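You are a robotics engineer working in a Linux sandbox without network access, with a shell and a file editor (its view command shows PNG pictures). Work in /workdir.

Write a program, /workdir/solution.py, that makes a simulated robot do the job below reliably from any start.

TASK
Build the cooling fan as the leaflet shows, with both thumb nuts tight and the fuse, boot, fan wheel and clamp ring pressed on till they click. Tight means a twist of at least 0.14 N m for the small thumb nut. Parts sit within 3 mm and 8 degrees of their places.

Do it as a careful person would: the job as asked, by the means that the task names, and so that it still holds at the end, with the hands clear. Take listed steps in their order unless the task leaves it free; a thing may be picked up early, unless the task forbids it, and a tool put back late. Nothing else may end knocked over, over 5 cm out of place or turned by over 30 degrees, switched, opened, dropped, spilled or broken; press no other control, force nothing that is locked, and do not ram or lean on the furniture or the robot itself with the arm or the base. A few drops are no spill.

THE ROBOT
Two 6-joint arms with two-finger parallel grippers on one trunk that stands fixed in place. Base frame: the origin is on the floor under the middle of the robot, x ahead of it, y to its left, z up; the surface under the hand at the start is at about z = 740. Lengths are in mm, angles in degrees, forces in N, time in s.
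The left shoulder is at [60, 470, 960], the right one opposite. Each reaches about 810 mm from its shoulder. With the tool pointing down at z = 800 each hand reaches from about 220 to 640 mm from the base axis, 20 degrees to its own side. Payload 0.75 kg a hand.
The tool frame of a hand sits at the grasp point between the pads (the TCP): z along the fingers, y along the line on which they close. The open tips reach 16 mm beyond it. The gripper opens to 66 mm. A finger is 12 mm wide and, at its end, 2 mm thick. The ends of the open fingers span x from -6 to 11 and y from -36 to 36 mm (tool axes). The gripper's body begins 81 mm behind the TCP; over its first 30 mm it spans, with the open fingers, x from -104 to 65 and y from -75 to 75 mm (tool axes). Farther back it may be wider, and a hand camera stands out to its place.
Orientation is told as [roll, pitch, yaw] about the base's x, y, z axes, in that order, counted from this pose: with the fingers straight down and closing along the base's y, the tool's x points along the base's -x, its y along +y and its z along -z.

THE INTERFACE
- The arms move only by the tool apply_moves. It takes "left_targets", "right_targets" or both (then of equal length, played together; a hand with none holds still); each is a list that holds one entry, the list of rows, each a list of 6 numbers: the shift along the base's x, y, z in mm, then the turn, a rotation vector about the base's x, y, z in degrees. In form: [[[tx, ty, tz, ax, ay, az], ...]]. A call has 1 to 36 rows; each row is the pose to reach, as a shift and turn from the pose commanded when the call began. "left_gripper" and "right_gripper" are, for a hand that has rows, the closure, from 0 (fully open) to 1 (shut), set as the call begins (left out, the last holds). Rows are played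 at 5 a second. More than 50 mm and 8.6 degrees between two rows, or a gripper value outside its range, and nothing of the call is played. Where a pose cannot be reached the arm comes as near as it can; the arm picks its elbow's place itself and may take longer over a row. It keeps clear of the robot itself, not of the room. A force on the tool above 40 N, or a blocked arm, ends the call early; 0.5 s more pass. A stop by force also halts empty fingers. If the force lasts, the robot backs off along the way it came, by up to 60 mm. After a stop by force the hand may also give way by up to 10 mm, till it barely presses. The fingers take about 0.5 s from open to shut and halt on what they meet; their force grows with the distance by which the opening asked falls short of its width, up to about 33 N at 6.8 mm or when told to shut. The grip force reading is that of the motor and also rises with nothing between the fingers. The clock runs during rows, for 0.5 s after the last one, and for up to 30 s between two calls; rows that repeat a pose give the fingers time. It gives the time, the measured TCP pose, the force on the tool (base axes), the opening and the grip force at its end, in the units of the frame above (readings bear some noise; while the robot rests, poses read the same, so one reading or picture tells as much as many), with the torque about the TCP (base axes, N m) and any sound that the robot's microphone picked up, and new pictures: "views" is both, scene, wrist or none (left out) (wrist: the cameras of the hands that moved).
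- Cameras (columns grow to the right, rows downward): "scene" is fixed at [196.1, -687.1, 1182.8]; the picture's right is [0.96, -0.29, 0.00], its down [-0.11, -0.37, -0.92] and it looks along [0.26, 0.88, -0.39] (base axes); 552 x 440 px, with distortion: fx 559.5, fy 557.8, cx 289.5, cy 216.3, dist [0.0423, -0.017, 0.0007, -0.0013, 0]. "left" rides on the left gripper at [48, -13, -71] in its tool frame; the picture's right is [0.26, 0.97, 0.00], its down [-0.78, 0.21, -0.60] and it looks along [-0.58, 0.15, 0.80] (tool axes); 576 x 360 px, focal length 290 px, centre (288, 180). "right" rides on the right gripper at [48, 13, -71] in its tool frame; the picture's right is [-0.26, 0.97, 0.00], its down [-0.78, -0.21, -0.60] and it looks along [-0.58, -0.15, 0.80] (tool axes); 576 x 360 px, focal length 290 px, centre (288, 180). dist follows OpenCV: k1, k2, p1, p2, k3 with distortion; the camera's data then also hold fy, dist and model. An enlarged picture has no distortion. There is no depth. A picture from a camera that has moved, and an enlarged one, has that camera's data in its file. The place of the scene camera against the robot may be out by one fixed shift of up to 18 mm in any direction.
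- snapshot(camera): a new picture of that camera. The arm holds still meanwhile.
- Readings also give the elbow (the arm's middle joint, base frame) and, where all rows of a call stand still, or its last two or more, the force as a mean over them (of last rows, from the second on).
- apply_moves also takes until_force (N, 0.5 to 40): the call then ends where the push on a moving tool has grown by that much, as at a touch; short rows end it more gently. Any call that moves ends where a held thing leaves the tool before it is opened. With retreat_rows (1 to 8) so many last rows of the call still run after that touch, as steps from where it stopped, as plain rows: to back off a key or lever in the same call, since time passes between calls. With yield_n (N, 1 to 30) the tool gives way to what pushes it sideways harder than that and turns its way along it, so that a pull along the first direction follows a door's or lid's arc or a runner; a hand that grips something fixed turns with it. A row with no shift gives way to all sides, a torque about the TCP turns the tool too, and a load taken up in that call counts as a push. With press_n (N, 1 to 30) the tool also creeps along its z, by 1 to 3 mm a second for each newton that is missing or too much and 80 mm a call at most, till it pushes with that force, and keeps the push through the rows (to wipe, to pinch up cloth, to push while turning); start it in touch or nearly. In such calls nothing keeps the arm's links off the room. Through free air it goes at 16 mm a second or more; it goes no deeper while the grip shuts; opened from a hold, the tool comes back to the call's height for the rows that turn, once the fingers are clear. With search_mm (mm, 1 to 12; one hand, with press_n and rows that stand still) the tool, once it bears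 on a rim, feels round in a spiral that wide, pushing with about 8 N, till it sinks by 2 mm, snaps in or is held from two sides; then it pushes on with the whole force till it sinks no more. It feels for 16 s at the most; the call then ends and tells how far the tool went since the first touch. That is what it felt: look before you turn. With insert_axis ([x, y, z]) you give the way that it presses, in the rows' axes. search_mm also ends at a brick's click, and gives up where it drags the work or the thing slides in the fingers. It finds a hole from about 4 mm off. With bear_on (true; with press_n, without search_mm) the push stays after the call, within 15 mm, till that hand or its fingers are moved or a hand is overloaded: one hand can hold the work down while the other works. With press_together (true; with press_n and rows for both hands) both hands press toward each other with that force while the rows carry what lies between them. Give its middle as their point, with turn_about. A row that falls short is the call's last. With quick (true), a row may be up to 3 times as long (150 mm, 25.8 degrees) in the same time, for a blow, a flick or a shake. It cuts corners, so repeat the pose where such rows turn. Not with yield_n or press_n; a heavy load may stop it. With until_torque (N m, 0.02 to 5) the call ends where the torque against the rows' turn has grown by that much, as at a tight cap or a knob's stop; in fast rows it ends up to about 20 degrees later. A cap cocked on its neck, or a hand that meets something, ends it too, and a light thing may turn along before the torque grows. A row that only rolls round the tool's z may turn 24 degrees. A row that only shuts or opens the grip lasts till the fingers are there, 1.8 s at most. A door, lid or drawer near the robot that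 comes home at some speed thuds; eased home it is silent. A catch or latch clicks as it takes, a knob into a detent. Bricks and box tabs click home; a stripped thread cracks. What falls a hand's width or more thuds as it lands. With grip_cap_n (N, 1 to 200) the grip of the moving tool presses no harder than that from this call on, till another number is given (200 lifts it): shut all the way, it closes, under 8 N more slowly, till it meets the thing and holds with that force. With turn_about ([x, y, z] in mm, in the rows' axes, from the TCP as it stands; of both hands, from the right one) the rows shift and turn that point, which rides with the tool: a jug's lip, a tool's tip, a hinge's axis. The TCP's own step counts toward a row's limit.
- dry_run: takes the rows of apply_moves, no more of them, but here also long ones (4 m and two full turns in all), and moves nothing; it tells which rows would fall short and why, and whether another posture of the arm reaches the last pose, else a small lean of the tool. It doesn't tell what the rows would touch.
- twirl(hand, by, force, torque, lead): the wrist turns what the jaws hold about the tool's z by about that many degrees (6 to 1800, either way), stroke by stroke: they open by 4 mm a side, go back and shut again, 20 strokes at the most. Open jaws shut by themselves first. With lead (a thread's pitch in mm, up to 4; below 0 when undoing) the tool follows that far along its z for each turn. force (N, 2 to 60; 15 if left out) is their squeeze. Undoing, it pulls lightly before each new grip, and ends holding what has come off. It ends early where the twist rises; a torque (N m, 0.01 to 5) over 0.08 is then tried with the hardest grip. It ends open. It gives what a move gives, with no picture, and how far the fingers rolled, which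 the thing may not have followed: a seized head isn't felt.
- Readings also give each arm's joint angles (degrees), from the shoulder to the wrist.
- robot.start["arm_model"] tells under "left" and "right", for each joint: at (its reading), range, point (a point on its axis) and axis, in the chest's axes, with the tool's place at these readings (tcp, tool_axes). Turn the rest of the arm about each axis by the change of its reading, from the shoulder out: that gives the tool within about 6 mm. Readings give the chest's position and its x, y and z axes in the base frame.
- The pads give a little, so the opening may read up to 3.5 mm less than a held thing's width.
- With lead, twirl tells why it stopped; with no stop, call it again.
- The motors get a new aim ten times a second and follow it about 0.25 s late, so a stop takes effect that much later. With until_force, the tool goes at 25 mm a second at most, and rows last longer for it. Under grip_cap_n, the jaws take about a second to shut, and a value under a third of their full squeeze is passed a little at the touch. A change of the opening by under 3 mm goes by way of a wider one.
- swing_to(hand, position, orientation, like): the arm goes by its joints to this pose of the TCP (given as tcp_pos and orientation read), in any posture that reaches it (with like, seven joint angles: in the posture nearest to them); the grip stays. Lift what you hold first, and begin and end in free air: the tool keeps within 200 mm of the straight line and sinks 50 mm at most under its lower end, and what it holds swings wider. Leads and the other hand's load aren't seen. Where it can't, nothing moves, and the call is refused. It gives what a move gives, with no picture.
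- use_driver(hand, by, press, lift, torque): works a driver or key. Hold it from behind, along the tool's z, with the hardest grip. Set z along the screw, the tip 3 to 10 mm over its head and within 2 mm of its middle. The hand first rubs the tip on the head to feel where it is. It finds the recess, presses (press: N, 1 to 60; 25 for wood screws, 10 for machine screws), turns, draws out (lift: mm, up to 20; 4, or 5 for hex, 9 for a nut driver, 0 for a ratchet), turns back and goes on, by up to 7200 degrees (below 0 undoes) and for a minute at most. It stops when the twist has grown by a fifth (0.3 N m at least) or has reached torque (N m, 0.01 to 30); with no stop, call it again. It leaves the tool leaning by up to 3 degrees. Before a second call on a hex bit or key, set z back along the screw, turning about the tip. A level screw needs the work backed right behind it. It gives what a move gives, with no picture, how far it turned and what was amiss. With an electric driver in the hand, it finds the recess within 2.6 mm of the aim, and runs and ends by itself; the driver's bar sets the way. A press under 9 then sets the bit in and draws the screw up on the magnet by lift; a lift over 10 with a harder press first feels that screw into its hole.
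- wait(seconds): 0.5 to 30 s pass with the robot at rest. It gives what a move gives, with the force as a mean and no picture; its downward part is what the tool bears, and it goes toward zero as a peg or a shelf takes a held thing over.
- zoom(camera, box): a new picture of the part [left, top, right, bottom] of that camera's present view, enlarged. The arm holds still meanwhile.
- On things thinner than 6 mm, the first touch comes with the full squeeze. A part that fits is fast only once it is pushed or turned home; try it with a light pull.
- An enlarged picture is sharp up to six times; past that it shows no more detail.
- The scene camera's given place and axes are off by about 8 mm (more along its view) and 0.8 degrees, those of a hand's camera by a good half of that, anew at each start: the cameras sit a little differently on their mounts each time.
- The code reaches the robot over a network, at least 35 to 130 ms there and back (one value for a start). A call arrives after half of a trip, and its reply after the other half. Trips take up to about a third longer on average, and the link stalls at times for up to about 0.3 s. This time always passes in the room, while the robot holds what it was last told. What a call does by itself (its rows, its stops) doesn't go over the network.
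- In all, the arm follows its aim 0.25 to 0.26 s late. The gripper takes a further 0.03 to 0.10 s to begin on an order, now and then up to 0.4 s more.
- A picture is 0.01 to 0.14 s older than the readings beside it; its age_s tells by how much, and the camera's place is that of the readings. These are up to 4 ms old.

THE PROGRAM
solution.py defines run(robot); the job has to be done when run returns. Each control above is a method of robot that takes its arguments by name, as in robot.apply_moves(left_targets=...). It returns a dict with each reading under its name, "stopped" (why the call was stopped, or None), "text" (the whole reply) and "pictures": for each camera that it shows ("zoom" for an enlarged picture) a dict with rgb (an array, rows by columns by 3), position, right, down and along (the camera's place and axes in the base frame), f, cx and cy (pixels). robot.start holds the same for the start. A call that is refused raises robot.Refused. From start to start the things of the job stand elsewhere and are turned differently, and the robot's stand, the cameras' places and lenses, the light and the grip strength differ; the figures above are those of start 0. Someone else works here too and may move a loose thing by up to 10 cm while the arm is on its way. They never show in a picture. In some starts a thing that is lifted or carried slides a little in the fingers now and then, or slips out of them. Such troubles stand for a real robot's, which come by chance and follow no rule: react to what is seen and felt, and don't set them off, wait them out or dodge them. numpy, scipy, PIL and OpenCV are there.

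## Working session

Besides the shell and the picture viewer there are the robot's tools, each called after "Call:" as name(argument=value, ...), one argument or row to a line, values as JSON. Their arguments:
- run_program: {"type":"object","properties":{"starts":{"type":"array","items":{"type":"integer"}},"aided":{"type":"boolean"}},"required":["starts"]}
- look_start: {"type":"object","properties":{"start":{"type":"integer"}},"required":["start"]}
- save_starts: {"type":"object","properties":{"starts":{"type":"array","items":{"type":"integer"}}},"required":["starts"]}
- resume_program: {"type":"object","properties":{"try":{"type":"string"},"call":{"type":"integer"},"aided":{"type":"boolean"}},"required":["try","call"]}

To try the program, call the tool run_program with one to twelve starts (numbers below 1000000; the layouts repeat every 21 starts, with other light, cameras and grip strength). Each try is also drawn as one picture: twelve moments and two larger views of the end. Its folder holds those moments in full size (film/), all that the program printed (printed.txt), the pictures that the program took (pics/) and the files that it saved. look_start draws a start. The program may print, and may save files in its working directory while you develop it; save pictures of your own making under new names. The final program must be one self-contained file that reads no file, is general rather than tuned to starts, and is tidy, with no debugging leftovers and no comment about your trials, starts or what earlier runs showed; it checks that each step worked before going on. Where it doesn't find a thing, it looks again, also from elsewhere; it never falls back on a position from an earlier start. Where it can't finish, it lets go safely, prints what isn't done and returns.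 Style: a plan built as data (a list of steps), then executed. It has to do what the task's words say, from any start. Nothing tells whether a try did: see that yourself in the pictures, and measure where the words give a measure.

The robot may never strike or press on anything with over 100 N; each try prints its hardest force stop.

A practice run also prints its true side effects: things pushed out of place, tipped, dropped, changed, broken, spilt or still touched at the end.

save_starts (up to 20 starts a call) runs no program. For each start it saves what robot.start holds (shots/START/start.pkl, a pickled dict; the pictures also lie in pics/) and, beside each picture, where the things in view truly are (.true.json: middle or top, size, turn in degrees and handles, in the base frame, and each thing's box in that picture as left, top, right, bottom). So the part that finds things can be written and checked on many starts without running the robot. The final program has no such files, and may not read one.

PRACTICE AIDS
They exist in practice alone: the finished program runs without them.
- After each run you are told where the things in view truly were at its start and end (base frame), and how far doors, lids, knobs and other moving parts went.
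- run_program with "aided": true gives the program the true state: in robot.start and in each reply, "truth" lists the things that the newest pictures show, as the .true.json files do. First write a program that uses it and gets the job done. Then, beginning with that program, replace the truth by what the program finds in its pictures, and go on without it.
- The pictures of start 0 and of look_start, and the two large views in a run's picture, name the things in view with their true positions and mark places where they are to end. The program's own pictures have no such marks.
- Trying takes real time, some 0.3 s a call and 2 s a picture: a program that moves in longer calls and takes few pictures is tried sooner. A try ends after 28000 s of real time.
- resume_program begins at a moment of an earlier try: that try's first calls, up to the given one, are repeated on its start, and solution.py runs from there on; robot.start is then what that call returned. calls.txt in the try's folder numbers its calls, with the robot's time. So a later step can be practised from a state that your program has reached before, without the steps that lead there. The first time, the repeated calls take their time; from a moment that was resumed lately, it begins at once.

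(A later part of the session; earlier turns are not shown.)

```bash
cd /workdir; cat src/50_arm.py src/60_world.py
```

```text
# ---------------------------------------------------------------------------
# An arm: its sag and friction, the error of its readings, its camera
# ---------------------------------------------------------------------------

JOINT_LOW = np.array([-110, -45, 27, -165, 8, -172])
JOINT_HIGH = np.array([110, 70, 160, 165, 120, 172])
USUAL_FRICTION = np.array([0.16, 0.8, 0.42, 0.2, 0.25, 0.25])
USUAL_SAG = np.array([0, 1.1, 0.5, 0, 0, 0])
STIFFNESS = np.array([1.15, 3.1, 4.0, 1.2, 1.6, 0.13])
SIDEWAYS = np.array([1, 1, 0.3, 0.25, 0.25, 0.25])

# The error of the readings: joint offsets, shoulder shift, flex, tool offset, and a rest that holds only nearby.
OFFSETS, STAND, FLEX, TOOL, NEARBY = slice(0, 6), slice(6, 9), 9, slice(10, 16), slice(16, 22)
ERROR_SPREAD = np.r_[1, 0.8, 1.5, 2.5, 2.5, 2.5, 12, 12, 6, 0.8, [0.5] * 3, [0.3] * 3, [0.7] * 3, [0.2] * 3]


class Trouble(Exception):
    """Something didn't go as planned."""


def joint_margin(joints):
    """How many degrees the joints are inside their working range."""
    return np.minimum(joints - JOINT_LOW, JOINT_HIGH - joints).min(-1)


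def leaning(azimuth, lean):
    """The tool's axes with the fingers leaning from straight down toward an azimuth, closing across it."""
    return turn(0, 0, azimuth) @ turn(0, -lean, 0) @ TOOL_DOWN


def outreach(joints):
    """How far the wrist is out, from -1 at the shoulder to 0 at the usual working distance."""
    upper, lower = np.radians(joints[..., 1] + ELBOW_OFFSET), np.radians(joints[..., 1] + joints[..., 2])
    return (UPPER_ARM * np.sin(upper) + FOREARM * np.sin(lower)) / 520 - 1


def carried(offset):
    """Turns the nudge of a pose into that of a pose which rides with it, so far off."""
    matrix = np.eye(6)
    matrix[:3, 3:] = np.radians(np.cross(np.eye(3), offset)).T
    return matrix


def line_to(start, goal, stride, ease=True):
    """Poses along the straight way, about stride mm apart and closer toward the end."""
    step = difference(goal, start)
    count = int(np.ceil(max(norm(step[:3]), 5 * norm(step[3:]), 0.1) / stride * (1.5 if ease else 1)))
    return [nudged(start, step * (1 - (1 - k / count) ** (1.5 if ease else 1))) for k in range(1, count + 1)]


class Arm:
    def __init__(self, robot, name):
        side = 1 if name == "left" else -1
        self.robot, self.name, self.side = robot, name, side
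        self.stand = shift(60, 470 * side, 960)
        self.shoulder = self.stand
        self.mount = placed(turn(0, 0, -90 - 14.8 * side) @ turn(36.63, 0, 0) @ turn(0, 0, 180), (48, -13 * side, -71))
        self.error, self.doubt = np.zeros(22), np.diag(ERROR_SPREAD ** 2.0)
        self.friction, self.slack = USUAL_FRICTION, np.zeros(6)
        self.way = 0.0
        self.other = self.part = self.held = None
        self.lens = Picture(robot.start["pictures"][name], self.mount)
        self.read(robot.start)
        self.ordered = self.joints - USUAL_SAG
        self.order_is_known = False

    def read(self, reply):
        pose = shift(reply[f"{self.name}_tcp_pos"])
        pose[:3, :3] = Rotation.from_euler("xyz", reply[f"{self.name}_orientation"], degrees=True).as_matrix()
        self.joints = inverse(inv(self.stand) @ pose @ TOOL_DOWN)
        self.width = float(reply[f"{self.name}_gripper_width"])
        self.force = np.array(reply[f"{self.name}_wrist_force"], float)
        self.torque = np.array(reply[f"{self.name}_torque"], float)
        self.reply = reply

    def hear(self, reply):
        self.read(reply)
        self.other.read(reply)

    # Where the hand truly is

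    def pose_at(self, joints, error=None):
        error = self.error if error is None else error
        true = joints + error[OFFSETS] + np.eye(6)[1] * error[FLEX] * outreach(joints)
        return nudged(shift(error[STAND]) @ self.shoulder @ forward(true) @ nudged(np.eye(4), error[TOOL]), error[NEARBY])

    def joints_for(self, poses):
        poses, nearby = np.array(poses), self.error[NEARBY]
        poses[..., :3, 3] -= nearby[:3]
        poses[..., :3, :3] = turn(-nearby[3:])[:3, :3] @ poses[..., :3, :3]
        true = inverse(inv(shift(self.error[STAND]) @ self.shoulder) @ poses @ inv(nudged(np.eye(4), self.error[TOOL])))
        joints = true - self.error[OFFSETS]
        joints[..., 1] -= self.error[FLEX] * outreach(joints)
        return joints

    @property
    def pose(self):
        return self.pose_at(self.joints)

    def shape(self, width=None):
        return hand_shape(round(self.width if width is None else width, 1), self.side)

    def balls(self, joints=None):
        """Balls (x, y, z, radius) that enclose the hand, the forearm and the load."""
        joints = self.joints if joints is None else joints
        pose = self.pose_at(joints)
        upper = self.shoulder @ turn(0, 0, joints[0]) @ turn(0, joints[1] + ELBOW_OFFSET, 0)
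        forearm = np.linspace(apply(pose, -HAND_LENGTH * UP), apply(upper, UPPER_ARM * UP), 6)[1:]
        balls = [np.c_[apply(pose, HAND_BALLS[:, :3]), HAND_BALLS[:, 3]], np.c_[forearm, [52] * 5]]
        if self.part:
            balls.append([*apply(pose @ self.held, self.part.shape.middle), self.part.shape.radius])
        return np.vstack(balls)

    def error_rates(self):
        here = self.pose
        return np.array([difference(self.pose_at(self.joints, self.error + step), here)
                         for step in 0.01 * np.eye(len(self.error))]).T / 0.01

    def pose_doubt(self):
        rates = self.error_rates()
        return rates @ self.doubt @ rates.T

    def learn(self, seen, noise):
        """Take in that the hand was seen at a pose, with that covariance."""
        before = self.error
        for _ in range(2):
            rates = self.error_rates()
            gain = self.doubt @ rates.T @ np.linalg.inv(rates @ self.doubt @ rates.T + noise)
            self.error = before + gain @ (difference(seen, self.pose) + rates @ (self.error - before))
        self.doubt = self.doubt - gain @ rates @ self.doubt
        self.doubt = (self.doubt + self.doubt.T) / 2

    def forget(self, travel):
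        self.way += travel
        keep = np.ones(len(self.error))
        keep[NEARBY] = np.exp(-travel / 150)
        self.error = self.error * keep
        self.doubt = self.doubt * np.outer(keep, keep) + np.diag((1 - keep ** 2 + 3e-7 * travel) * ERROR_SPREAD ** 2)

    # Seeing

    def screens(self, camera):
        return [(fingers(round(self.width, 1)), camera @ inv(self.mount)), (self.other.shape(), self.other.pose)]

    def picture(self, raw):
        return Picture(raw, self.pose @ self.mount, self.screens(self.pose @ self.mount))

    def snapshot(self):
        self.way = 0.0
        return self.picture(self.robot.snapshot(camera=self.name)["pictures"][self.name])

    def view_from(self, pose, width):
        """What the camera would take in from a pose of the hand."""
        view = copy.copy(self.lens)
        view.camera, view.screens = pose @ self.mount, [(fingers(round(width, 1)), pose)]
        return view

    def zoom(self, points, margin):
        """An enlarged picture of some points, with a margin in mm."""
        view = self.view_from(self.pose, self.width)
        pixels = np.clip(view.project(points), 0, view.size)
        wanted = np.ptp(pixels, axis=0) + 2 * margin * view.scale(np.mean(points, 0))
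        size = view.size * np.clip(np.ceil(72 * max(wanted / view.size)), 12, 60) / 72
        corner = np.clip((pixels.min(0) + pixels.max(0) - size) / 2, 0, view.size - size).round()
        box = np.r_[corner, corner + size].round().astype(int).tolist()
        return self.picture(self.robot.zoom(camera=self.name, box=box)["pictures"]["zoom"])

    def find_mount(self, raws):
        """See from the open fingers in some pictures how the camera sits on the hand."""
        shape, steps = fingers(round(self.width, 1)), []
        for picture in (Picture(raw, self.mount) for raw in raws):
            starts = slide(shape, [shift(self.mount[:3, 2] * depth) for depth in range(-18, 19, 3)], picture, 10, 0.8)
            fit = best_fit(refine(shape, pose, [picture], sureness(4, 0.3), 1.5, anchor=np.eye(4)) for _, pose in starts[:2])
            steps.append((*difference(fit.pose, np.eye(4)), fit.score ** 12))
        steps = np.array(steps)
        self.mount = inv(nudged(np.eye(4), np.average(steps[:, :6], 0, steps[:, 6] + 1e-30))) @ self.mount

    # Moving

    def send(self, orders, width=None, **options):
        """Order a row of joint angles, and an opening."""
        if width is not None:
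            options[f"{self.name}_gripper"] = float(np.clip(1 - width / FULL_WIDTH, 0, 1))
        rows, last = [], self.ordered
        for order in np.clip(orders, JOINT_LOW - 5, JOINT_HIGH + 3):
            step = difference(forward(order), forward(last))
            count = int(max(norm(step[:3]) / 46, norm(step[3:]) / 8.2) / (3 if options.get("quick") else 1)) + 1
            rows += list(np.linspace(last, order, count + 1)[1:])
            last = order
        for first in range(0, len(rows), 36):
            origin, before, batch = forward(self.ordered), forward(self.joints), rows[first:first + 36]
            options[f"{self.name}_targets"] = [[difference(forward(row), origin).tolist() for row in batch]]
            self.hear(self.robot.apply_moves(**options))
            self.ordered = batch[-1]
            self.forget(norm(difference(forward(self.joints), before) * (1, 1, 1, 3, 3, 3)) + 1)
            if self.reply["stopped"] or "out of reach" in self.reply["text"]:
                self.ordered, self.slack, self.order_is_known = self.joints, np.zeros(6), False
                raise Trouble(f"the {self.name} arm was stopped: {self.reply['stopped'] or 'out of reach'}")

    def strain(self, point, force, torque=(0, 0, 0)):
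        """By how much the orders must lead for a frame on the tool to push and twist like this."""
        rates = np.kron(np.eye(2), self.shoulder[:3, :3]) @ joint_rates(self.joints, point)
        return np.r_[np.degrees(force) / 1000, torque] @ rates / STIFFNESS

    def follow(self, path, width=None, touching=False, strain=0.0, **options):
        """Lead the joints along a path, with each order ahead of its joint by the friction."""
        start, last, slack, orders = self.joints, self.joints, self.slack, []
        lag = self.ordered - self.joints - self.slack
        for joints in np.array(path) + strain:
            slack = np.clip(slack, -self.friction, self.friction)
            slack += (np.sign(joints - last) * self.friction - slack) * np.clip(abs(joints - last) / 0.08, 0, 0.9)
            orders.append(joints + lag + slack - USUAL_SAG * (outreach(joints) - outreach(start)))
            last = joints
        self.send(orders, width, **options)
        self.slack = slack + last - self.joints
        if not touching:
            self.slack = np.where(abs(self.joints - start) > 0.3, slack, np.clip(self.slack, -self.friction, self.friction))

    def trace(self, poses, width=None, touching=False, **options):
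        self.follow(self.joints_for(poses), width, touching, **options)

    def glide(self, goal, stride=12.0, width=None, touching=False):
        self.trace(line_to(self.pose, goal, stride), width, touching)

    def edge_toward(self, goal, point, weights, touching=False, push=0.0):
        """One fine step of a frame that rides with the tool. Joints move only where that is worth their friction."""
        miss = difference(goal, self.pose @ point) * weights
        rates = np.kron(np.eye(2), self.shoulder[:3, :3]) @ joint_rates(self.joints, point) * np.c_[weights]
        slack, steps = np.clip(self.slack, -self.friction, self.friction), []
        for moving in itertools.product((0, 1), repeat=6):
            used = rates * moving
            step = np.linalg.solve(used.T @ used + 0.02 * np.eye(6), used.T @ miss)
            scatter = (0.02 + 0.1 * abs(np.sign(step) * self.friction - slack)) * np.linalg.norm(used, axis=0)
            steps.append((norm(miss - used @ step) ** 2 + norm(scatter) ** 2, step))
        self.follow([self.joints + min(steps[1:], key=lambda entry: entry[0])[1]], None, touching, self.strain(point, -push * UP))

    def settle(self, goal, point, within, tries=4, weights=SIDEWAYS):
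        """Bring a frame that rides with the tool to the goal. Gives the weighted miss."""
        for attempt in range(tries + 1):
            miss = norm(difference(goal, self.pose @ point) * weights)
            if miss < within or attempt == tries:
                return miss
            self.edge_toward(goal, point, weights)

    def grip(self, width, rows=1, **options):
        """Set the opening and leave the orders as they are."""
        start = self.joints
        self.send([self.ordered] * rows, width, **options)
        self.slack = self.slack + start - self.joints

    def swing_to(self, joints):
        """Go through free air to joint angles, by a move that also fixes what is ordered."""
        pose = self.stand @ forward(joints)
        orientation = Rotation.from_matrix((pose @ TOOL_DOWN)[:3, :3]).as_euler("xyz", degrees=True)
        self.hear(self.robot.swing_to(hand=self.name, position=pose[:3, 3].tolist(), orientation=orientation.tolist(),
                                      like=self.reply[f"{self.name}_joint angles"]))
        self.ordered, self.order_is_known = joints, True
        self.slack = np.clip(joints + USUAL_SAG * (1 + outreach(joints)) - self.joints, -self.friction, self.friction)
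        self.forget(100)

    def feel_friction(self):
        """Rock all joints to and fro and see how far they trail."""
        middle, lags = self.ordered, []
        for way in (1, -1, 1, -1, 1):
            self.send(np.linspace(self.ordered, middle + way * (USUAL_FRICTION + 0.9), 4)[1:])
            lags.append(way * (self.ordered - self.joints))
        self.friction = np.clip(0.7 * np.mean(lags[1:], 0) + 0.3 * USUAL_FRICTION, 0.5 * USUAL_FRICTION, 2 * USUAL_FRICTION)
        self.slack = self.friction.copy()



# ---------------------------------------------------------------------------
# What the robot knows of the bench
# ---------------------------------------------------------------------------

@dataclass(eq=False)
class Part:
    kind: Kind
    pose: np.ndarray
    information: np.ndarray = field(default_factory=lambda: sureness(4, 6))
    fitted: bool = False

    @property
    def shape(self):
        return self.kind.shape

    @property
    def middle(self):
        return apply(self.pose, self.shape.middle)

    @property
    def cloud(self):
        return apply(self.pose, self.shape.cloud)


def ball_gap(first, second):
    apart = np.linalg.norm(first[:, None, :3] - second[None, :, :3], axis=2)
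    return (apart - first[:, None, 3] - second[None, :, 3]).min()


def leaflet_gap(points):
    """How far points are in front of the leaflet, which stands behind the board and leans back."""
    return np.maximum(0.9 * (BOARD_X[1] + 10 + 0.45 * points[:, 2] - points[:, 0]), abs(points[:, 1] - 90) - 290).min()


class World:
    def __init__(self, robot):
        self.robot = robot
        self.arms = left, right = Arm(robot, "left"), Arm(robot, "right")
        left.other, right.other = right, left
        self.parts = []
        self.base = np.eye(4)
        self.place_kit(shift(550, 0, 752))
        self.place_base(self.base)

    def place_kit(self, pose):
        """Take the kit's frame to be at this pose of the robot's base frame."""
        self.robot_base = inv(pose)
        for arm in self.arms:
            arm.shoulder = self.robot_base @ arm.stand

    def place_base(self, pose):
        """Note where the fan's base, which is loose, stands on the board."""
        for part in self.parts:
            if part.fitted:
                part.pose = pose @ inv(self.base) @ part.pose
        self.base, self.bench = pose, Shape(*BOARD.pieces, *[piece.slid(pose) for piece in BASE.pieces])

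    def track_base(self, picture):
        """See in a wide picture whether the base has slid on the board."""
        level, solids = sureness((5, 5, 0.01), (0.002, 0.002, 3)), self.solids()
        slid = [pose for _, pose in slide(BASE, [self.base], picture, 20, 2, solids)]
        starts = [self.base, *[placed(self.base, picture.on_level(picture.project(pose[:3, 3]), 0)) for pose in slid]]
        base = best_fit(refine(BASE, pose, [picture], level, 3, solids) for pose in starts)
        board = refine(BOARD, np.eye(4), [picture], level, 3, [*solids, (BASE, base.pose)])
        pose = upright(inv(board.pose) @ base.pose, 0)
        doubt = np.sqrt(np.diag(np.linalg.inv(base.information) + np.linalg.inv(board.information)))
        if min(base.score, board.score) > 0.4 and (abs(difference(pose, self.base)) > 0.7 + 5 * doubt).any():
            self.place_base(pose)
            return True
        return False

    def pause(self, seconds=0.5):
        self.arms[0].hear(self.robot.wait(seconds=seconds))
        for arm in self.arms:
            if arm.part:
                arm.part.pose = arm.pose @ arm.held

    def resting(self, but=None):
        return [part for part in self.parts if part is not but and all(part is not arm.part for arm in self.arms)]

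    def obstacles(self, but=None):
        return np.vstack([self.bench.cloud[self.bench.cloud[:, 2] > -1], *[part.cloud for part in self.resting(but)]])

    def solids(self, but=None):
        return [(part.shape, part.pose) for part in self.parts if part is not but]

    def look(self, *requests):
        """Take pictures, each asked for as (arm, points, margin), and see from the kit in them where the hands are.

        Without points the picture is a wide one. An arm that has come some way takes a wide one in any case.
        """
        self.pause()
        taken = []
        for arm, points, margin in requests:
            wide = [arm.snapshot()] if points is None or arm.way > 40 else []
            taken.append((arm, wide + ([] if points is None else [arm.zoom(points, margin)])))
        for arm, pictures in taken:
            self.take_bearings(arm, pictures)
            if arm.other.part and len(pictures) > 1 and self.track_base(pictures[0]):
                arm.forget(300)
                self.take_bearings(arm, pictures)
        for arm, pictures in taken:
            pictures[-1].screens = arm.screens(pictures[-1].camera)
            if arm.part:
                arm.part.pose = arm.pose @ arm.held
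        return [pictures[-1] for _, pictures in taken]

    def take_bearings(self, arm, pictures):
        before, pose = arm.pose, np.eye(4)
        screens = self.solids()
        for picture in pictures:
            picture.camera, picture.screens = before @ arm.mount, arm.screens(before @ arm.mount)
        to_kit, to_hand = carried(-before[:3, 3]), carried(before[:3, 3])
        doubt = to_kit @ (arm.pose_doubt() + np.linalg.inv(sureness(0.2, 0.05))) @ to_kit.T
        spread = float(np.sqrt(np.trace(doubt[:3, :3])))
        if trace(self.bench, pose, pictures[0], screens).spans.sum() < 350:
            return None
        if spread > 4:
            pose = slide(self.bench, [pose], pictures[0], 2 * spread, 2.5, screens)[0][1]
            pose = refine(self.bench, pose, pictures[:1], np.linalg.inv(4 * doubt), 5, screens, np.eye(4)).pose
        slop = np.clip(spread, 2, 4) if pictures[0].focal < 1.1 * arm.lens.focal else 0.8
        fit = refine(self.bench, pose, pictures, np.linalg.inv(doubt), slop, screens, np.eye(4))
        if fit.score < 0.35:
            return None
        arm.learn(inv(fit.pose) @ before, to_hand @ np.linalg.inv(fit.information) @ to_hand.T + np.linalg.inv(sureness(0.1, 0.06)))
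        for picture in pictures:
            picture.camera = inv(fit.pose) @ picture.camera
            picture.screens = arm.screens(picture.camera)
        return fit


def gap(shape, pose, cloud):
    """How far a solid is from the ground and from some points."""
    own = apply(pose, shape.cloud)
    local = apply(inv(pose), cloud)
    near = local[np.linalg.norm(local - shape.middle, axis=1) < shape.radius + 20]
    return (own[:, 2] - ground(own, 1.0)).min(), min(shape.distance(near).min(initial=20.0), leaflet_gap(own) + 10)


# ---------------------------------------------------------------------------
# Going through free air
# ---------------------------------------------------------------------------

def home(arm):
    return np.array([-8 * arm.side, -25, 118, 0, 70, 0], float)


def joint_path(corners, stride):
    """Joint angles along the way through some corners, starting and ending slowly."""
    corners = np.array(corners)
    marks = np.r_[0, np.cumsum(np.linalg.norm(np.diff(corners, axis=0) * (9, 7, 6, 3.5, 5, 3.5), axis=1) + 1e-6)]
    share = np.linspace(0, 1, int(1.4 * marks[-1] / stride) + 4)[1:]
    eased = share - 0.7 * np.sin(2 * np.pi * share) / (2 * np.pi)
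    return np.array([np.interp(eased * marks[-1], marks, angles) for angles in corners.T]).T


def raised(arm, joints, height):
    pose = arm.pose_at(joints)
    return np.clip(arm.joints_for(shift(0, 0, max(height - pose[2, 3], 0)) @ pose), JOINT_LOW, JOINT_HIGH)


def room_at(arm, joints, width, cloud):
    pose = arm.pose_at(joints)
    return min(*gap(arm.shape(width), pose, cloud), *(gap(arm.part.shape, pose @ arm.held, cloud) if arm.part else ()))


def clashes(arm, path):
    others = arm.other.balls()
    least = min(12, ball_gap(arm.balls(), others) - 2)
    return any(ball_gap(arm.balls(joints), others) < least for joints in path)


def route(world, arm, goal, width):
    """The corners of a way to some joint angles that is clear of the bench, and whether the other arm is in it."""
    cloud, start, ways = world.obstacles()[::3], arm.joints, []
    ends = [(arm.pose_at(joints)[:3, 3], room_at(arm, joints, width, cloud)) for joints in (start, goal)]
    for height, back in ((-99, 0), (90, 0), (135, 0), (175, 0), (135, 0.4), (220, 0), (200, 0.6), (260, 1.0)):
        up, down = raised(arm, start, height), raised(arm, goal, height)
        between = [joints + back * (home(arm) - joints) * (0, 1, 1, 0, 0.5, 0) for joints in np.linspace(up, down, 6)[[1, 4]]]
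        corners, short = [start, up, *between, down, goal], 0
        path = joint_path(corners, 26)
        for joints in path:
            wanted = min(18, *[room - 2 + 0.3 * norm(arm.pose_at(joints)[:2, 3] - end[:2]) for end, room in ends])
            short = max(short, wanted - room_at(arm, joints, width, cloud))
            if short > 10:
                break
        else:
            clash = clashes(arm, path)
            ways.append((short + 0.5 * clash, corners, clash))
            if ways[-1][0] == 0:
                break
    if not ways:
        raise Trouble(f"the {arm.name} arm has no free way")
    return min(ways, key=lambda way: way[0])[1:]


def travel(world, arm, goal, width=None, insist=True):
    """Go to some joint angles. If the other arm is in the way it is sent home, or else nothing moves."""
    corners, clash = route(world, arm, goal, max(arm.width, width or 0))
    if clash:
        if not insist:
            return False
        if not travel(world, arm.other, home(arm.other), insist=False):
            raise Trouble("the arms are in each other's way")
    arm.follow(joint_path(corners, 45 if arm.part else 105), width, quick=not arm.part)
    return True
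```

```bash
cd /workdir; cat src/65_plan.py src/80_skills.py; cat dev/x1.py dev/harness.py dev/truth.py
```

```text
# ---------------------------------------------------------------------------
# Choosing arms and holds, with stops on the table where a part has to be turned or handed over
# ---------------------------------------------------------------------------

HOVER = 42.0
STOP_COST = 9.0


@dataclass
class Hold:
    """The pose of the tool in a part's frame."""
    pose: np.ndarray
    pinch: Pinch


@dataclass
class Move:
    """An arm takes a part at start and leaves it at end, which is its seat or a stop on the way."""
    arm: Arm
    hold: Hold
    start: np.ndarray
    end: np.ndarray
    opening: float
    is_last: bool


@functools.lru_cache(maxsize=None)
def holds_of(kind):
    return [Hold(shift(pinch.point) @ leaning(azimuth, lean) @ shift(0, 0, pinch.depth) @ inv(PADS), pinch)
            for pinch in kind.pinches for azimuth in pinch.azimuths for lean in range(-175, 181, 5)]


def backed(tool, distance):
    """Tool poses drawn back, halfway between straight up and along the fingers."""
    tool = np.array(tool)
    tool[..., :3, 3] += unit(UP - tool[..., :3, 2]) * distance
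    return tool


def posture_cost(arm, tools):
    """How awkward tool poses are for an arm; infinite where they are out of its range."""
    joints = arm.joints_for(tools)
    margin = joint_margin(joints)
    cost = (np.maximum(18 - margin, 0) / 9) ** 2 + (np.maximum(55 - joints[..., 2], 0) / 18) ** 2
    cost += (joints[..., 3] / 90) ** 2 + (joints[..., 5] / 150) ** 2
    lean = np.degrees(np.arccos(np.clip(-tools[..., 2, 2], -1, 1)))
    cost += (lean / 42) ** 3 + (np.degrees(tools[..., 2, 1]) / 15) ** 2
    return np.where(margin > 2, cost, np.inf)


def crowding(room):
    return np.inf if room < 0.3 else max(4 - room, 0) ** 2 / 2


def hand_gaps(arm, width, tools, cloud):
    return np.min([gap(arm.shape(min(width, FULL_WIDTH)), tool, cloud) for tool in tools], 0)


@functools.lru_cache(maxsize=None)
def hold_cost(kind, index, side):
    """What speaks against a hold, wherever the part is."""
    hold = holds_of(kind)[index]
    cloud = apply(inv(hold.pose), kind.shape.cloud)
    if hand_shape(hold.pinch.width + 0.6, side).distance(cloud).min() < 0.1:
        return np.inf
    return hold.pinch.cost + crowding(hand_shape(hold.pinch.width + 9, side).distance(cloud).min() + 2.5)


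def table_cost(arm, kind, hold, pose, cloud):
    """The cost of taking or leaving a part that rests at a pose, and the opening to do it with."""
    tools = [backed(pose @ hold.pose, distance) for distance in (0, 5, 12, 25, HOVER)]
    options = []
    for spare in (14, 8):
        floor, room = hand_gaps(arm, hold.pinch.width + spare, tools, cloud)
        own = hand_gaps(arm, hold.pinch.width + spare, tools[1:3], apply(pose, kind.shape.cloud))[1]
        body = apply(tools[0], arm.shape().cloud[arm.shape().cloud[:, 2] < -30])
        room = min(room, own + 1, floor + 3, (body[:, 2] - ground(body, 5)).min() - 4)
        options.append((crowding(room) + (14 - spare) / 4, hold.pinch.width + spare))
        if options[0][0] < 1.5:
            break
    return min(options)


def seat_cost(arm, hold, seat, rise, cloud):
    """The cost of lowering a part by rise mm to its seat, letting go and drawing back."""
    tool = seat @ hold.pose
    down = [shift(0, 0, z) @ tool for z in np.linspace(0, rise + 5, int(rise / 8) + 2)]
    away = [backed(tool, distance) for distance in (0, 6, 14, 26, HOVER)]
    return crowding(min(*hand_gaps(arm, hold.pinch.width, down, cloud), *hand_gaps(arm, hold.pinch.width + 4, away, cloud) + 1) + 1)


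def stops(world, part):
    """Poses on free spots of the bench in which a part may be put down."""
    kind = part.kind
    others = world.obstacles(part)
    others = others[others[:, 2] > ground(others) + 1][::4, :2]
    spots = np.array([(x, y) for x in range(-300, 81, 20) for y in range(-380, 381, 20)], float)
    ahead, aside = apply(inv(world.robot_base), np.c_[spots, spots[:, 0] * 0])[:, :2].T
    level = ground(spots, kind.shape.radius + 12) == ground(spots, -kind.shape.radius - 12)
    free = cKDTree(others).query(spots)[0] - kind.shape.radius
    merit = np.where(level & (free > 12) & (ahead > 230), 2 * np.minimum(free, 60), -1e6)
    chosen = {int(np.argmax(merit - np.hypot(ahead - x, aside - y))) for x, y in ((310, 0), (400, 0), (380, 200), (380, -200))}
    tilts = [tilt for tilt in kind.tilts if (kind, tilt) not in ((ROTOR, 0), (NUT, 90))]
    return [kind.lying(spots[index], yaw, tilt) for index in sorted(chosen) if merit[index] > 0 for tilt in tilts
            for yaw in range(0, 360 // (kind.spins if tilt % 180 == 0 else 1), 30)]


def plan_move(world, part, seat, rise, shun=()):
    """The first move of the cheapest way to bring a part to its seat."""
    kind, holds = part.kind, holds_of(part.kind)
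    level = turn(0, 0, heading(part.pose[:3, 2])) @ turn(0, tilt_of(part.pose), 0)
    places = np.array([kind.twin(part.pose, level), seat, *stops(world, part)])
    grips = kind.twins[:, None] @ np.array([hold.pose for hold in holds])
    cloud = world.obstacles(part)

    # The cost of each (place, arm, hold, twin) by reach alone; room is checked once it is on the cheapest way.
    costs = np.full((len(places), 2, len(holds), len(kind.twins)), np.inf, np.float32)
    for index, place in enumerate(places):
        tools = (place @ grips).swapaxes(0, 1)
        likely = (tools[..., 2, 2] < (-0.25 if index == 1 else -0.55)) & (abs(tools[..., 2, 1]) < (0.75 if index == 0 else 0.25))
        tools = tools[likely]
        above = shift(0, 0, rise + 15) @ tools if index == 1 else backed(tools, HOVER)
        for number, arm in enumerate(world.arms):
            costs[index, number][likely] = np.maximum(posture_cost(arm, tools), posture_cost(arm, above))
    cheapest, openings = costs.min(3).reshape(len(places), -1), {}

    def check(index, number, hold, twin):
        arm, pose, opening = world.arms[number], places[index] @ kind.twins[twin], 0
        cost = hold_cost(kind, hold, arm.side)
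        if np.isinf(cost):
            costs[:, number, hold] = np.inf
        elif index == 1:
            cost += seat_cost(arm, holds[hold], pose, rise, cloud)
        else:
            extra, opening = table_cost(arm, kind, holds[hold], pose, cloud)
            tool = pose @ holds[hold].pose
            cost = cost / 2 + extra + sum(4 for failed in shun if index == 0 and norm(difference(tool, failed)) < 20)
        costs[index, number, hold, twin] += cost
        cheapest[:, number * len(holds) + hold] = costs[:, number, hold].min(1)
        openings[index, number, hold, twin] = opening

    for _ in range(3000):
        way = cheapest_way(cheapest)
        if not way:
            break
        keys = [(index, *divmod(choice, len(holds))) for index, choice in way]
        keys = [(*key, int(costs[key].argmin())) for key in keys]
        unchecked = [key for key in keys if key not in openings]
        if not unchecked:
            start, end = (places[index] @ kind.twins[twin] for index, _, _, twin in keys[:2])
            return Move(world.arms[keys[0][1]], holds[keys[0][2]], start, end, openings[keys[0]], len(keys) == 2)
        for key in unchecked:
            check(*key)
    raise Trouble(f"there is no way to take the {kind.name}")


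def cheapest_way(costs):
    """The (place, choice) pairs of up to three moves from place 0 to place 1, by costs[place, choice]."""
    reached = np.where(np.arange(len(costs)) == 0, 0, np.inf)
    trail, best, way = [], np.inf, []
    for _ in range(3):
        carrying = reached[:, None] + costs
        leaving = carrying.min(0) + costs
        trail.append((carrying.argmin(0), leaving.argmin(1)))
        reached = leaving.min(1) + STOP_COST
        if reached[1] < best:
            best, way, place = reached[1], [], 1
            for sources, choices in trail[::-1]:
                choice = int(choices[place])
                way = [(int(sources[choice]), choice), (place, choice), *way]
                place = way[0][0]
        reached[:2] = np.inf
        if best < reached.min() + STOP_COST:
            break
    return way


# ---------------------------------------------------------------------------
# Taking a part
# ---------------------------------------------------------------------------

def refit(world, part, pictures, reach, prior):
    """Fit a part to pictures, starting from what is known of it; the first picture is searched that far."""
    screens = [(world.bench, np.eye(4)), *world.solids(part)]

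    def fitted(pose, slop):
        return refine(part.shape, pose, pictures, prior.information, slop, screens, prior.pose, size_doubt=0.015)

    slid = slide(part.shape, [prior.pose], pictures[0], reach, 0.7, screens)
    return best_fit([fitted(prior.pose, 1.0), *[fitted(pose, slop) for _, pose in slid for slop in (1.0, 2.5)]])


def inspect(world, arm, part, reach):
    pictures = world.look((arm, part.cloud, reach))
    known = Fit(part.pose, information=loosened(part.information, 1.5, 2))
    fit = refit(world, part, pictures, reach, fused(known, part.kind.grounded(part.pose, world.bench)))
    if fit.score < 0.3:
        raise Trouble(f"the {part.kind.name} isn't where it was")
    part.pose, part.information = fit.pose, fit.information


def reach_down(arm, tool):
    """Bring the open fingers around a part, ending early where they touch the bench."""
    arm.glide(backed(tool, 3.5), 5)
    free = arm.force[2]
    for _ in range(4):
        if arm.settle(tool @ PADS, PADS, 0.9, 1, np.array([1, 1, 0.8, 0.25, 0.25, 0.2])) < 0.9:
            break
        if arm.force[2] > min(free, 5) + 7:
            tool = shift(0, 0, (arm.pose @ PADS - tool @ PADS)[2, 3] + 0.5) @ tool
            arm.edge_toward(tool @ PADS, PADS, np.array([1, 1, 1, 0.25, 0.25, 0.2]))
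            break


def pick(world, part, move):
    arm = move.arm

    def tool():
        return part.kind.twin(part.pose, move.start) @ move.hold.pose

    travel(world, arm, arm.joints_for(backed(tool(), HOVER)), FULL_WIDTH)
    inspect(world, arm, part, 14)
    arm.glide(backed(tool(), 18), width=move.opening)
    inspect(world, arm, part, 5)
    reach_down(arm, tool())
    arm.grip(0, 2)
    if abs(arm.width - move.hold.pinch.width + 1.5) > 3:
        raise Trouble(f"the fingers missed the {part.kind.name}")
    arm.part, arm.held = part, inv(arm.pose) @ part.kind.twin(part.pose, move.start)
    arm.held = shift(0, -apply(arm.held, move.hold.pinch.point)[1], 0) @ arm.held
    arm.glide(shift(0, 0, 32) @ arm.pose, 10)
    pictures = world.look((arm, apply(arm.pose @ arm.held, part.shape.cloud), 6))
    fit = refit(world, part, pictures, 4, Fit(part.pose, information=sureness((1, 0.5, 0.8), (2, 5, 2), arm.pose)))
    arm.held = inv(arm.pose) @ fit.pose


# ---------------------------------------------------------------------------
# Setting a part on its seat, watched from the side by the other hand
# ---------------------------------------------------------------------------

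def aimed(arm, focus, azimuth, slope, distance):
    """The tool pose from which the camera looks at a point."""
    along = apply(turn(0, 0, azimuth) @ turn(0, slope, 0), (1, 0, 0))
    tool = leaning(azimuth, 54 - slope)
    tool = swing((tool @ arm.mount)[:3, 2], along) @ tool
    return placed(tool @ arm.mount, focus - distance * along) @ inv(arm.mount)


def post_watcher(world, arm, tools, points):
    """Put the other hand where it sees some points from the side while this one works through the tool poses."""
    watcher, focus = arm.other, points.mean(0)
    busy = np.vstack([arm.balls(joints) for joints in arm.joints_for(tools)])
    screens = [(arm.shape(), tools[0]), (BASE, world.base), *[(part.shape, part.pose) for part in world.parts if part.fitted]]
    own_view = heading(focus - (tools[0] @ arm.mount)[:3, 3])

    def cost(tool):
        view, awkward = watcher.view_from(tool, FULL_WIDTH), posture_cost(watcher, tool)
        if np.isinf(awkward) or ball_gap(watcher.balls(watcher.joints_for(tool)), busy) < 22 or tool[2, 3] < 110:
            return np.inf
        in_line = np.cos(np.radians(heading(focus - view.eye) - own_view))
        return awkward / 3 + 8 * in_line ** 2 + norm(focus - view.eye) / 60 + 8 * (1 - view.shows(points, screens).mean())

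    facing = heading(focus - watcher.shoulder[:3, 3])
    posts = [aimed(watcher, focus, facing + swerve, slope, distance) for swerve in range(-75, 76, 15)
             for slope in (18, 28) for distance in (210, 260, 320)]
    costs, present = [cost(post) for post in posts], cost(watcher.pose)
    for index in np.argsort(costs)[:4]:
        if costs[index] + 1.2 >= present or travel(world, watcher, watcher.joints_for(posts[index]), FULL_WIDTH, insist=False):
            break


def measure_load(world, arm):
    """See from both sides how the part sits in the hand."""
    cloud = apply(arm.pose @ arm.held, arm.part.shape.cloud)
    pictures = world.look(*[(viewer, np.vstack([cloud, cloud - 15 * UP]), 6) for viewer in (arm, arm.other)])
    fit = refit(world, arm.part, pictures, 3, Fit(arm.part.pose, information=sureness(1.2, (1, 3, 1), arm.pose)))
    arm.held = inv(arm.pose) @ fit.pose
    return fit


def lower(arm, goal, stride, force):
    """Lower the held part to a pose, in steps that keep it in line. Gives how far above it the part was stopped."""
    push = 0.0
    while True:
        miss = (goal - arm.pose @ arm.held)[:3, 3]
        if -miss[2] < 0.5 or push > force:
            return -miss[2]
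        step = min(stride, -miss[2])
        aim = shift(*np.clip(miss[:2], -0.7, 0.7) * (push > 0), -miss[2] - step) @ goal
        arm.edge_toward(aim, arm.held, np.array([1, 1, 0.6, 0.3, 0.3, 0.3]), True, push)
        sunk = (goal - arm.pose @ arm.held)[2, 3] - miss[2]
        push = 1.3 * push + 1.5 if sunk < 0.3 * step else max(0.6 * push - 1.5, 0)


def seat_part(world, part, move, rise):
    arm, seat, on_base = move.arm, move.end, inv(world.base) @ move.end

    def above(height):
        return shift(0, 0, height) @ part.kind.twin(world.base @ on_base, arm.pose @ arm.held)

    def miss():
        return difference(arm.pose @ arm.held, above(0))

    tools = [shift(0, 0, height) @ seat @ inv(arm.held) for height in (rise + 5, rise + 18, 0)]
    travel(world, arm, arm.joints_for(tools[1]))
    post_watcher(world, arm, tools, apply(tools[0] @ arm.held, part.shape.cloud[::8]))
    measure_load(world, arm)
    lower(arm, above(rise + 6), 5, 99)
    measure_load(world, arm)
    lower(arm, above(rise + 2.5), 2.5, 8)
    for _ in range(4):
        if norm(miss()[:2]) < 0.6 or miss()[2] < rise - 1:
            break
        arm.edge_toward(above(miss()[2] - 0.5), arm.held, SIDEWAYS)
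    left = lower(arm, above(max(rise - 7, 0)), 2.5, 14)
    if left > 2:
        measure_load(world, arm)
        raise Trouble(f"the {part.kind.name} didn't go on")
    left = lower(arm, above(1), 9.0, 8)
    release(world, arm)
    part.fitted = True


def put_down(world, part, move):
    arm = move.arm
    travel(world, arm, arm.joints_for(shift(0, 0, 25) @ move.end @ inv(arm.held)))
    arm.glide(shift(0, 0, 3) @ move.end @ inv(arm.held), 6)
    lower(arm, shift(0, 0, -3) @ move.end, 2, 2)
    release(world, arm)
    part.pose, part.information = placed(move.end, np.r_[part.pose[:2, 3], move.end[2, 3]]), sureness(2, 3)
    inspect(world, arm, part, 14)


def release(world, arm):
    arm.part.pose, arm.part = arm.pose @ arm.held, None
    arm.follow([arm.joints], touching=True)
    arm.grip(arm.width + 7)
    arm.glide(backed(arm.pose, HOVER), 12)


SEATS=[(GROMMET,(-12,32,18),67),(GROMMET,(-12,-32,18),67),(SILVER,(-12,0,28),57),(STATOR,(-12,0,40),45),(ROTOR,(-12,0,29.5),30),(COLLAR,(-12,0,56.4),55),(GOLD,(-12,0,56),46),(NUT,(-12,32,74),11),(NUT,(-12,-32,74),11),(FUSE,(26,11,64),7),(BOOT,(26,-11,64),7),(WHEEL,(-12,0,95),18),(RING,(-12,0,125),11)]
LAST=7
def run(robot):
    w,first,extra=dev_start(robot)
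    try:
      for i in range(first,LAST):
        k,at,rise=SEATS[i]; p=[p for p in w.parts if p.kind is k and not p.fitted][0]
        while True:
            m=plan_move(w,p,w.base@shift(at),rise); pick(w,p,m); logtruth(k)
            if m.is_last: break
            put_down(w,p,m); logtruth(k); checkpoint(w,i)
        seat_part(w,p,m,rise)
        pics=w.look(*[(a,p.cloud,15) for a in (m.arm.other,m.arm)]); p.pose=refit(w,p,pics,5,Fit(p.pose,information=sureness(2,2))).pose; logtruth(k)
        checkpoint(w,i+1)
    except Exception: log(traceback.format_exc()); print(traceback.format_exc()[-200:])

# ======== dev harness ========
import pickle,os,time,glob,traceback
np.set_printoptions(precision=2,suppress=True,linewidth=200)
_LOG=open('log.txt','w'); _S=dict(n=0,clock=0,img=0,t0=time.time(),world=None,truth=[])
def log(*a): print('[%d %.0f %.0f]'%(_S['n'],_S['clock'],time.time()-_S['t0']),*a,file=_LOG,flush=True)
class Proxy:
    def __init__(s,r): s._r=r; s.start=r.start; s.Refused=r.Refused
    def __getattr__(s,k):
        f=getattr(s._r,k)
        def g(**kw):
            _S['n']+=1; r=f(**kw); _S['clock']=r.get('clock',_S['clock'])
            if r.get('truth'): _S['truth']=r['truth']
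            if k not in('zoom','snapshot'):
                extra=[l for l in r['text'].split('\n') if not l.startswith(('clock','left_','right_','chest','left joints','right joints'))]
                if extra: log('   TEXT',k,extra)
            return r
        return g
def overlay(pic,items):
    im=(255*(pic.rgb/255.)**.7).astype(np.uint8)
    for sh,pose,col,scr in items:
        for p in trace(sh,pose,pic,scr).pixels: cv2.circle(im,(int(p[0]*16),int(p[1]*16)),12,col,-1,cv2.LINE_AA,4)
    return im
def keep(tag,ims):
    os.makedirs('o',exist_ok=True); _S['img']+=1
    cv2.imwrite('o/%03d_%s.jpg'%(_S['img'],tag.replace(' ','_')),np.hstack(ims)[...,::-1],[1,90]); return 'o%03d'%_S['img']
def wrapf(owner,name):
    def deco(w):
        f=owner[name] if isinstance(owner,dict) else getattr(owner,name)
        g=lambda *a,**k: w(f,*a,**k)
        owner.__setitem__(name,g) if isinstance(owner,dict) else setattr(owner,name,g)
    return deco
def ps(T): return '%s tilt %s yaw %.1f'%(T[:3,3],np.degrees(T[:2,2]).round(1),heading(T[:3,0]))
def slim(p):
    q=copy.copy(p); q.smooth=None; q.fields={}; q.screens=[]; d=dict(q.__dict__); return d
G=globals()
@wrapf(G,'refit')
def _(f,world,part,pictures,reach,prior):
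    b=part.pose; r=f(world,part,pictures,reach,prior); scr=[(world.bench,np.eye(4))]+world.solids(part)
    o=keep(part.kind.name,[overlay(p,[(part.shape,r.pose,(255,0,255),scr),(BASE,world.base,(0,255,255),world.solids())]) for p in pictures])
    pickle.dump(dict(pics=[slim(p) for p in pictures],before=b,after=r.pose,state=state_of(world),part=world.parts.index(part)),open('o/%s.pkl'%o[1:],'wb'))
    log(' refit',o,part.kind.name,'sc %.2f sh %.2f gr %.1f'%(r.score,r.share,100*r.grown),ps(r.pose),'moved',difference(r.pose,b)); return r
@wrapf(World,'take_bearings')
def _(f,world,arm,pictures):
    b=arm.pose; r=f(world,arm,pictures); log('  bearings',arm.name,r and '%.2f'%r.score,difference(arm.pose,b)); return r
@wrapf(World,'track_base')
def _(f,world,pic):
    r=f(world,pic)
    if r: log('  BASE MOVED',ps(world.base))
    return r
@wrapf(Arm,'edge_toward')
def _(f,arm,goal,point,weights,touching=False,push=0):
    b=difference(arm.pose@point,goal); f(arm,goal,point,weights,touching,push); P=arm.pose@point; log('    edge',P[:3,3].round(1),difference(P,goal)[3:].round(1),'p%.0f F'%push,arm.force.round().astype(int),arm.width)
@wrapf(Arm,'glide')
def _(f,arm,goal,*a,**k):
    f(arm,goal,*a,**k); log('    glide',goal[:3,3],'miss',difference(arm.pose,goal),'F',arm.force)
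@wrapf(Arm,'grip')
def _(f,arm,width,*a,**k):
    b=arm.pose; f(arm,width,*a,**k); log('  grip %.1f ->'%width,arm.width,arm.reply[arm.name+'_grasp_force'],'moved',difference(arm.pose,b))
@wrapf(G,'travel')
def _(f,world,arm,goal,*a,**k):
    r=f(world,arm,goal,*a,**k); log('  travel',arm.name,goal.round(),r); return r
@wrapf(G,'plan_move')
def _(f,world,part,*a,**k):
    m=f(world,part,*a,**k); p,q=m.start@m.hold.pose,m.end@m.hold.pose
    log('PLAN',part.kind.name,part.middle.round(),m.arm.name,m.hold.pinch.point,'az %d lean %d'%(heading(p[:3,2]),180-tilt_of(p)),'->',m.end[:3,3].round(),'az %d lean %d'%(heading(q[:3,2]),180-tilt_of(q)),m.arm.joints_for(q).round()); return m
def state_of(w):
    return dict(base=w.robot_base,fan=w.base,parts=[(p.kind.name,{k:v for k,v in p.__dict__.items() if k!='kind'}) for p in w.parts],
      arms=[({k:v for k,v in a.__dict__.items() if k not in('robot','other','part','lens','reply')},w.parts.index(a.part) if a.part else None) for a in w.arms])
def ckey(r): return '/workdir/ckpt/%s_%s_%s.pkl'%(r['clock'],'_'.join(map(str,r['left_tcp_pos'])),'_'.join(map(str,r['right_tcp_pos'])))
def checkpoint(w,tag,extra=None):
    w.pause(); os.makedirs('/workdir/ckpt',exist_ok=True); pickle.dump((state_of(w),tag,extra),open(ckey(w.arms[0].reply),'wb')); log('CHECKPOINT',tag,'call',_S['n']+_S.get('n0',0))
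    pickle.dump(_S['n']+_S.get('n0',0),open(ckey(w.arms[0].reply)+'.n','wb'))
def restore(w):
    v=lambda f:np.array(os.path.basename(f)[:-4].split('_'),float)
    f=min(glob.glob('/workdir/ckpt/*.pkl'),key=lambda f:(max(norm(v(f)-v(ckey(w.robot.start))),.6),-os.path.getmtime(f)))
    st,tag,extra=pickle.load(open(f,'rb')); K={k.name:k for k in KIT}; _S['n0']=pickle.load(open(f+'.n','rb'))
    w.place_base(st.get('fan',np.eye(4))); w.robot_base=st['base']; w.parts=[Part(K[n],**d) for n,d in st['parts']]
    for a,(d,i) in zip(w.arms,st['arms']): a.__dict__.update(d); a.part=None if i is None else w.parts[i]
    return tag,extra
def logtruth(kind):
    for t in _S['truth']:
        if NAMES.get(t['name']) is kind: log('  TRUTH',t['name'],np.array(t['centre'])+_S['world'].robot_base[:3,3],t['yaw'],t['tilt'],np.array(t['foot_top_z'])-752)
def dev_start(robot):
    robot=Proxy(robot)
    if robot.start['clock']>0: robot.start['pictures']=pickle.load(open('/workdir/shots/0/start.pkl','rb'))['pictures']
    w=_S['world']=World(robot)
    if robot.start['clock']>0: return (w,*restore(w))
    T=robot.start['truth']; w.place_kit(true_kit(T)); w.parts=true_parts(T)
    for a in w.arms: a.swing_to(home(a))
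    for a in w.arms:
        raws=[robot.start['pictures'][a.name]]; views=[]
        for az,sl,d in ((-15,36,370),(20,30,320),(0,22,260)):
            travel(w,a,a.joints_for(aimed(a,np.array([0,0,60.]),heading(-a.shoulder[:3,3])+az*a.side,sl,d))); w.pause()
            raws.append(robot.snapshot(camera=a.name)['pictures'][a.name]); views.append(a.joints)
        a.find_mount(raws); now=a.joints
        for raw,a.joints in zip(raws[1:],views): a.forget(150); w.take_bearings(a,[a.picture(raw)])
        a.joints=now; a.feel_friction(); log('friction',a.friction)
    checkpoint(w,0); return w,0,None

NAMES={"rubber grommet":GROMMET,"silver bearing bracket":SILVER,"motor stator":STATOR,"motor rotor":ROTOR,"nylon collar":COLLAR,"gold bearing bracket":GOLD,"small thumb nut":NUT,"red thermal fuse":FUSE,"blue terminal boot":BOOT,"fan wheel":WHEEL,"clamp ring":RING}
def true_kit(T):
    F=[t for t in T if t['name']=='fan bracket'][0]['centre']; return shift(F[0],F[1],752)
def true_parts(T):
    K=inv(true_kit(T)); out=[]
    for t in T:
        k=NAMES.get(t['name'])
        if not k: continue
        yaw=t['yaw']+(90 if k in(SILVER,GOLD,STATOR) else 0); tilt=t['tilt'] if t['tilt']>50 or k is STATOR else 0
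        out.append(Part(k,K@shift(t['centre'])@turn(0,0,yaw)@turn(0,min(tilt,15) if k is STATOR else tilt,0)@shift(-k.shape.middle)))
    return out
```

Call:
run_program(
  starts=[0,8],
  aided=true,
)

```text
start 0: the program ran to its end; ended at 292 s after 286 calls; force stops 0; side effects: none; picture: runs/018_start0/film.png
truly, at the start (base frame, mm): rubber grommet middle [341.0, 375.0, 745.0], turned -12.0 degrees; rubber grommet middle [273.0, 372.0, 745.0], turned -56.0 degrees; silver bearing bracket middle [404.0, 267.0, 758.0], turned -134.0 degrees; motor stator middle [570.0, 418.0, 765.0], turned -119.0 degrees; motor rotor middle [619.0, 202.0, 793.0], turned 175.0 degrees; nylon collar middle [487.0, 434.0, 744.0], turned 128.0 degrees; gold bearing bracket middle [406.0, 97.0, 762.0], turned 75.0 degrees; small thumb nut middle [326.0, -149.0, 749.0], turned -47.0 degrees; small thumb nut middle [587.0, -55.0, 761.0], turned -121.0 degrees; red thermal fuse middle [404.0, -228.0, 748.0], turned -15.0 degrees; blue terminal boot middle [613.0, 32.0, 760.0], turned 100.0 degrees; fan wheel middle [511.0, -193.0, 761.0], turned -176.0 degrees; clamp ring middle [300.0, -5.0, 744.0], turned 11.0 degrees; fan bracket middle [512.0, 110.0, 794.0], turned -90.0 degrees; fan job board middle [505.0, 110.0, 752.0], turned -90.0 degrees; fan leaflet middle [753.0, 138.0, 873.0], turned -90.0 degrees
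truly, at the end (base frame, mm): rubber grommet middle [500.0, 78.0, 775.0], turned 45.0 degrees; silver bearing bracket middle [500.0, 111.0, 786.0], turned 90.0 degrees; motor stator middle [517.0, 110.0, 803.0], turned -90.0 degrees; motor rotor middle [500.0, 110.0, 823.0], turned 177.0 degrees; nylon collar middle [487.0, 434.0, 744.0], turned 128.0 degrees; gold bearing bracket middle [406.0, 97.0, 762.0], turned 75.0 degrees; small thumb nut middle [326.0, -149.0, 749.0], turned -47.0 degrees; small thumb nut middle [587.0, -55.0, 761.0], turned -121.0 degrees; red thermal fuse middle [404.0, -228.0, 748.0], turned -15.0 degrees; blue terminal boot middle [613.0, 32.0, 760.0], turned 100.0 degrees; fan wheel middle [511.0, -193.0, 761.0], turned -176.0 degrees; clamp ring middle [300.0, -5.0, 744.0], turned 11.0 degrees; fan bracket middle [512.0, 110.0, 794.0], turned -90.0 degrees; fan job board middle [505.0, 110.0, 752.0], turned -90.0 degrees; fan leaflet middle [753.0, 138.0, 873.0], turned -90.0 degrees
.start@m.hold.pose,m.end@m.hold.pose
  File "solution.py", line 1387, in plan_move
    raise Trouble(f"there is no way to take the {kind.name}")
<run_path>.Trouble: there is no way to take the collar

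start 8: the program ran to its end; ended at 136 s after 137 calls; force stops 1, the hardest at 40 N; side effects: fan bracket is still touched; picture: runs/018_start8/film.png
truly, at the start (base frame, mm): rubber grommet middle [407.0, -23.0, 757.0], turned -171.0 degrees; rubber grommet middle [619.0, 18.0, 757.0], turned -3.0 degrees; silver bearing bracket middle [371.0, 253.0, 758.0], turned -92.0 degrees; motor stator middle [489.0, 211.0, 770.0], turned -122.0 degrees; motor rotor middle [327.0, 123.0, 781.0], turned 159.0 degrees; nylon collar middle [308.0, 72.0, 744.0], turned 127.0 degrees; gold bearing bracket middle [324.0, 6.0, 750.0], turned -163.0 degrees; small thumb nut middle [396.0, 14.0, 761.0], turned -88.0 degrees; small thumb nut middle [337.0, -208.0, 749.0], turned 99.0 degrees; red thermal fuse middle [351.0, -124.0, 748.0], turned -12.0 degrees; blue terminal boot middle [430.0, -310.0, 748.0], turned -54.0 degrees; fan wheel middle [609.0, -244.0, 772.0], turned -84.0 degrees; clamp ring middle [398.0, -235.0, 756.0], turned -24.0 degrees; fan bracket middle [512.0, 10.0, 794.0], turned -90.0 degrees; fan job board middle [505.0, 10.0, 752.0], turned -90.0 degrees
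truly, at the end (base frame, mm): rubber grommet middle [500.0, 42.0, 775.0], turned -156.0 degrees; rubber grommet middle [500.0, -22.0, 775.0], turned 22.0 degrees; silver bearing bracket middle [371.0, 253.0, 758.0], turned -92.0 degrees; motor stator middle [489.0, 211.0, 770.0], turned -122.0 degrees; motor rotor middle [327.0, 123.0, 781.0], turned 159.0 degrees; nylon collar middle [308.0, 72.0, 744.0], turned 127.0 degrees; gold bearing bracket middle [324.0, 6.0, 750.0], turned -163.0 degrees; small thumb nut middle [396.0, 14.0, 761.0], turned -88.0 degrees; small thumb nut middle [337.0, -208.0, 749.0], turned 99.0 degrees; red thermal fuse middle [351.0, -124.0, 748.0], turned -12.0 degrees; blue terminal boot middle [430.0, -310.0, 748.0], turned -54.0 degrees; fan wheel middle [609.0, -244.0, 772.0], turned -84.0 degrees; clamp ring middle [398.0, -235.0, 756.0], turned -24.0 degrees; fan bracket middle [512.0, 10.0, 794.0], turned -90.0 degrees; fan job board middle [505.0, 10.0, 752.0], turned -90.0 degrees; fan leaflet middle [756.0, 48.0, 873.0], turned -89.0 degrees
ath>.Trouble: the left arm was stopped: stopped in row 1 (left hand): the force on the tool passed its limit at 40 N (the readings are from after the stop); the commanded pose is now the measured one
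```

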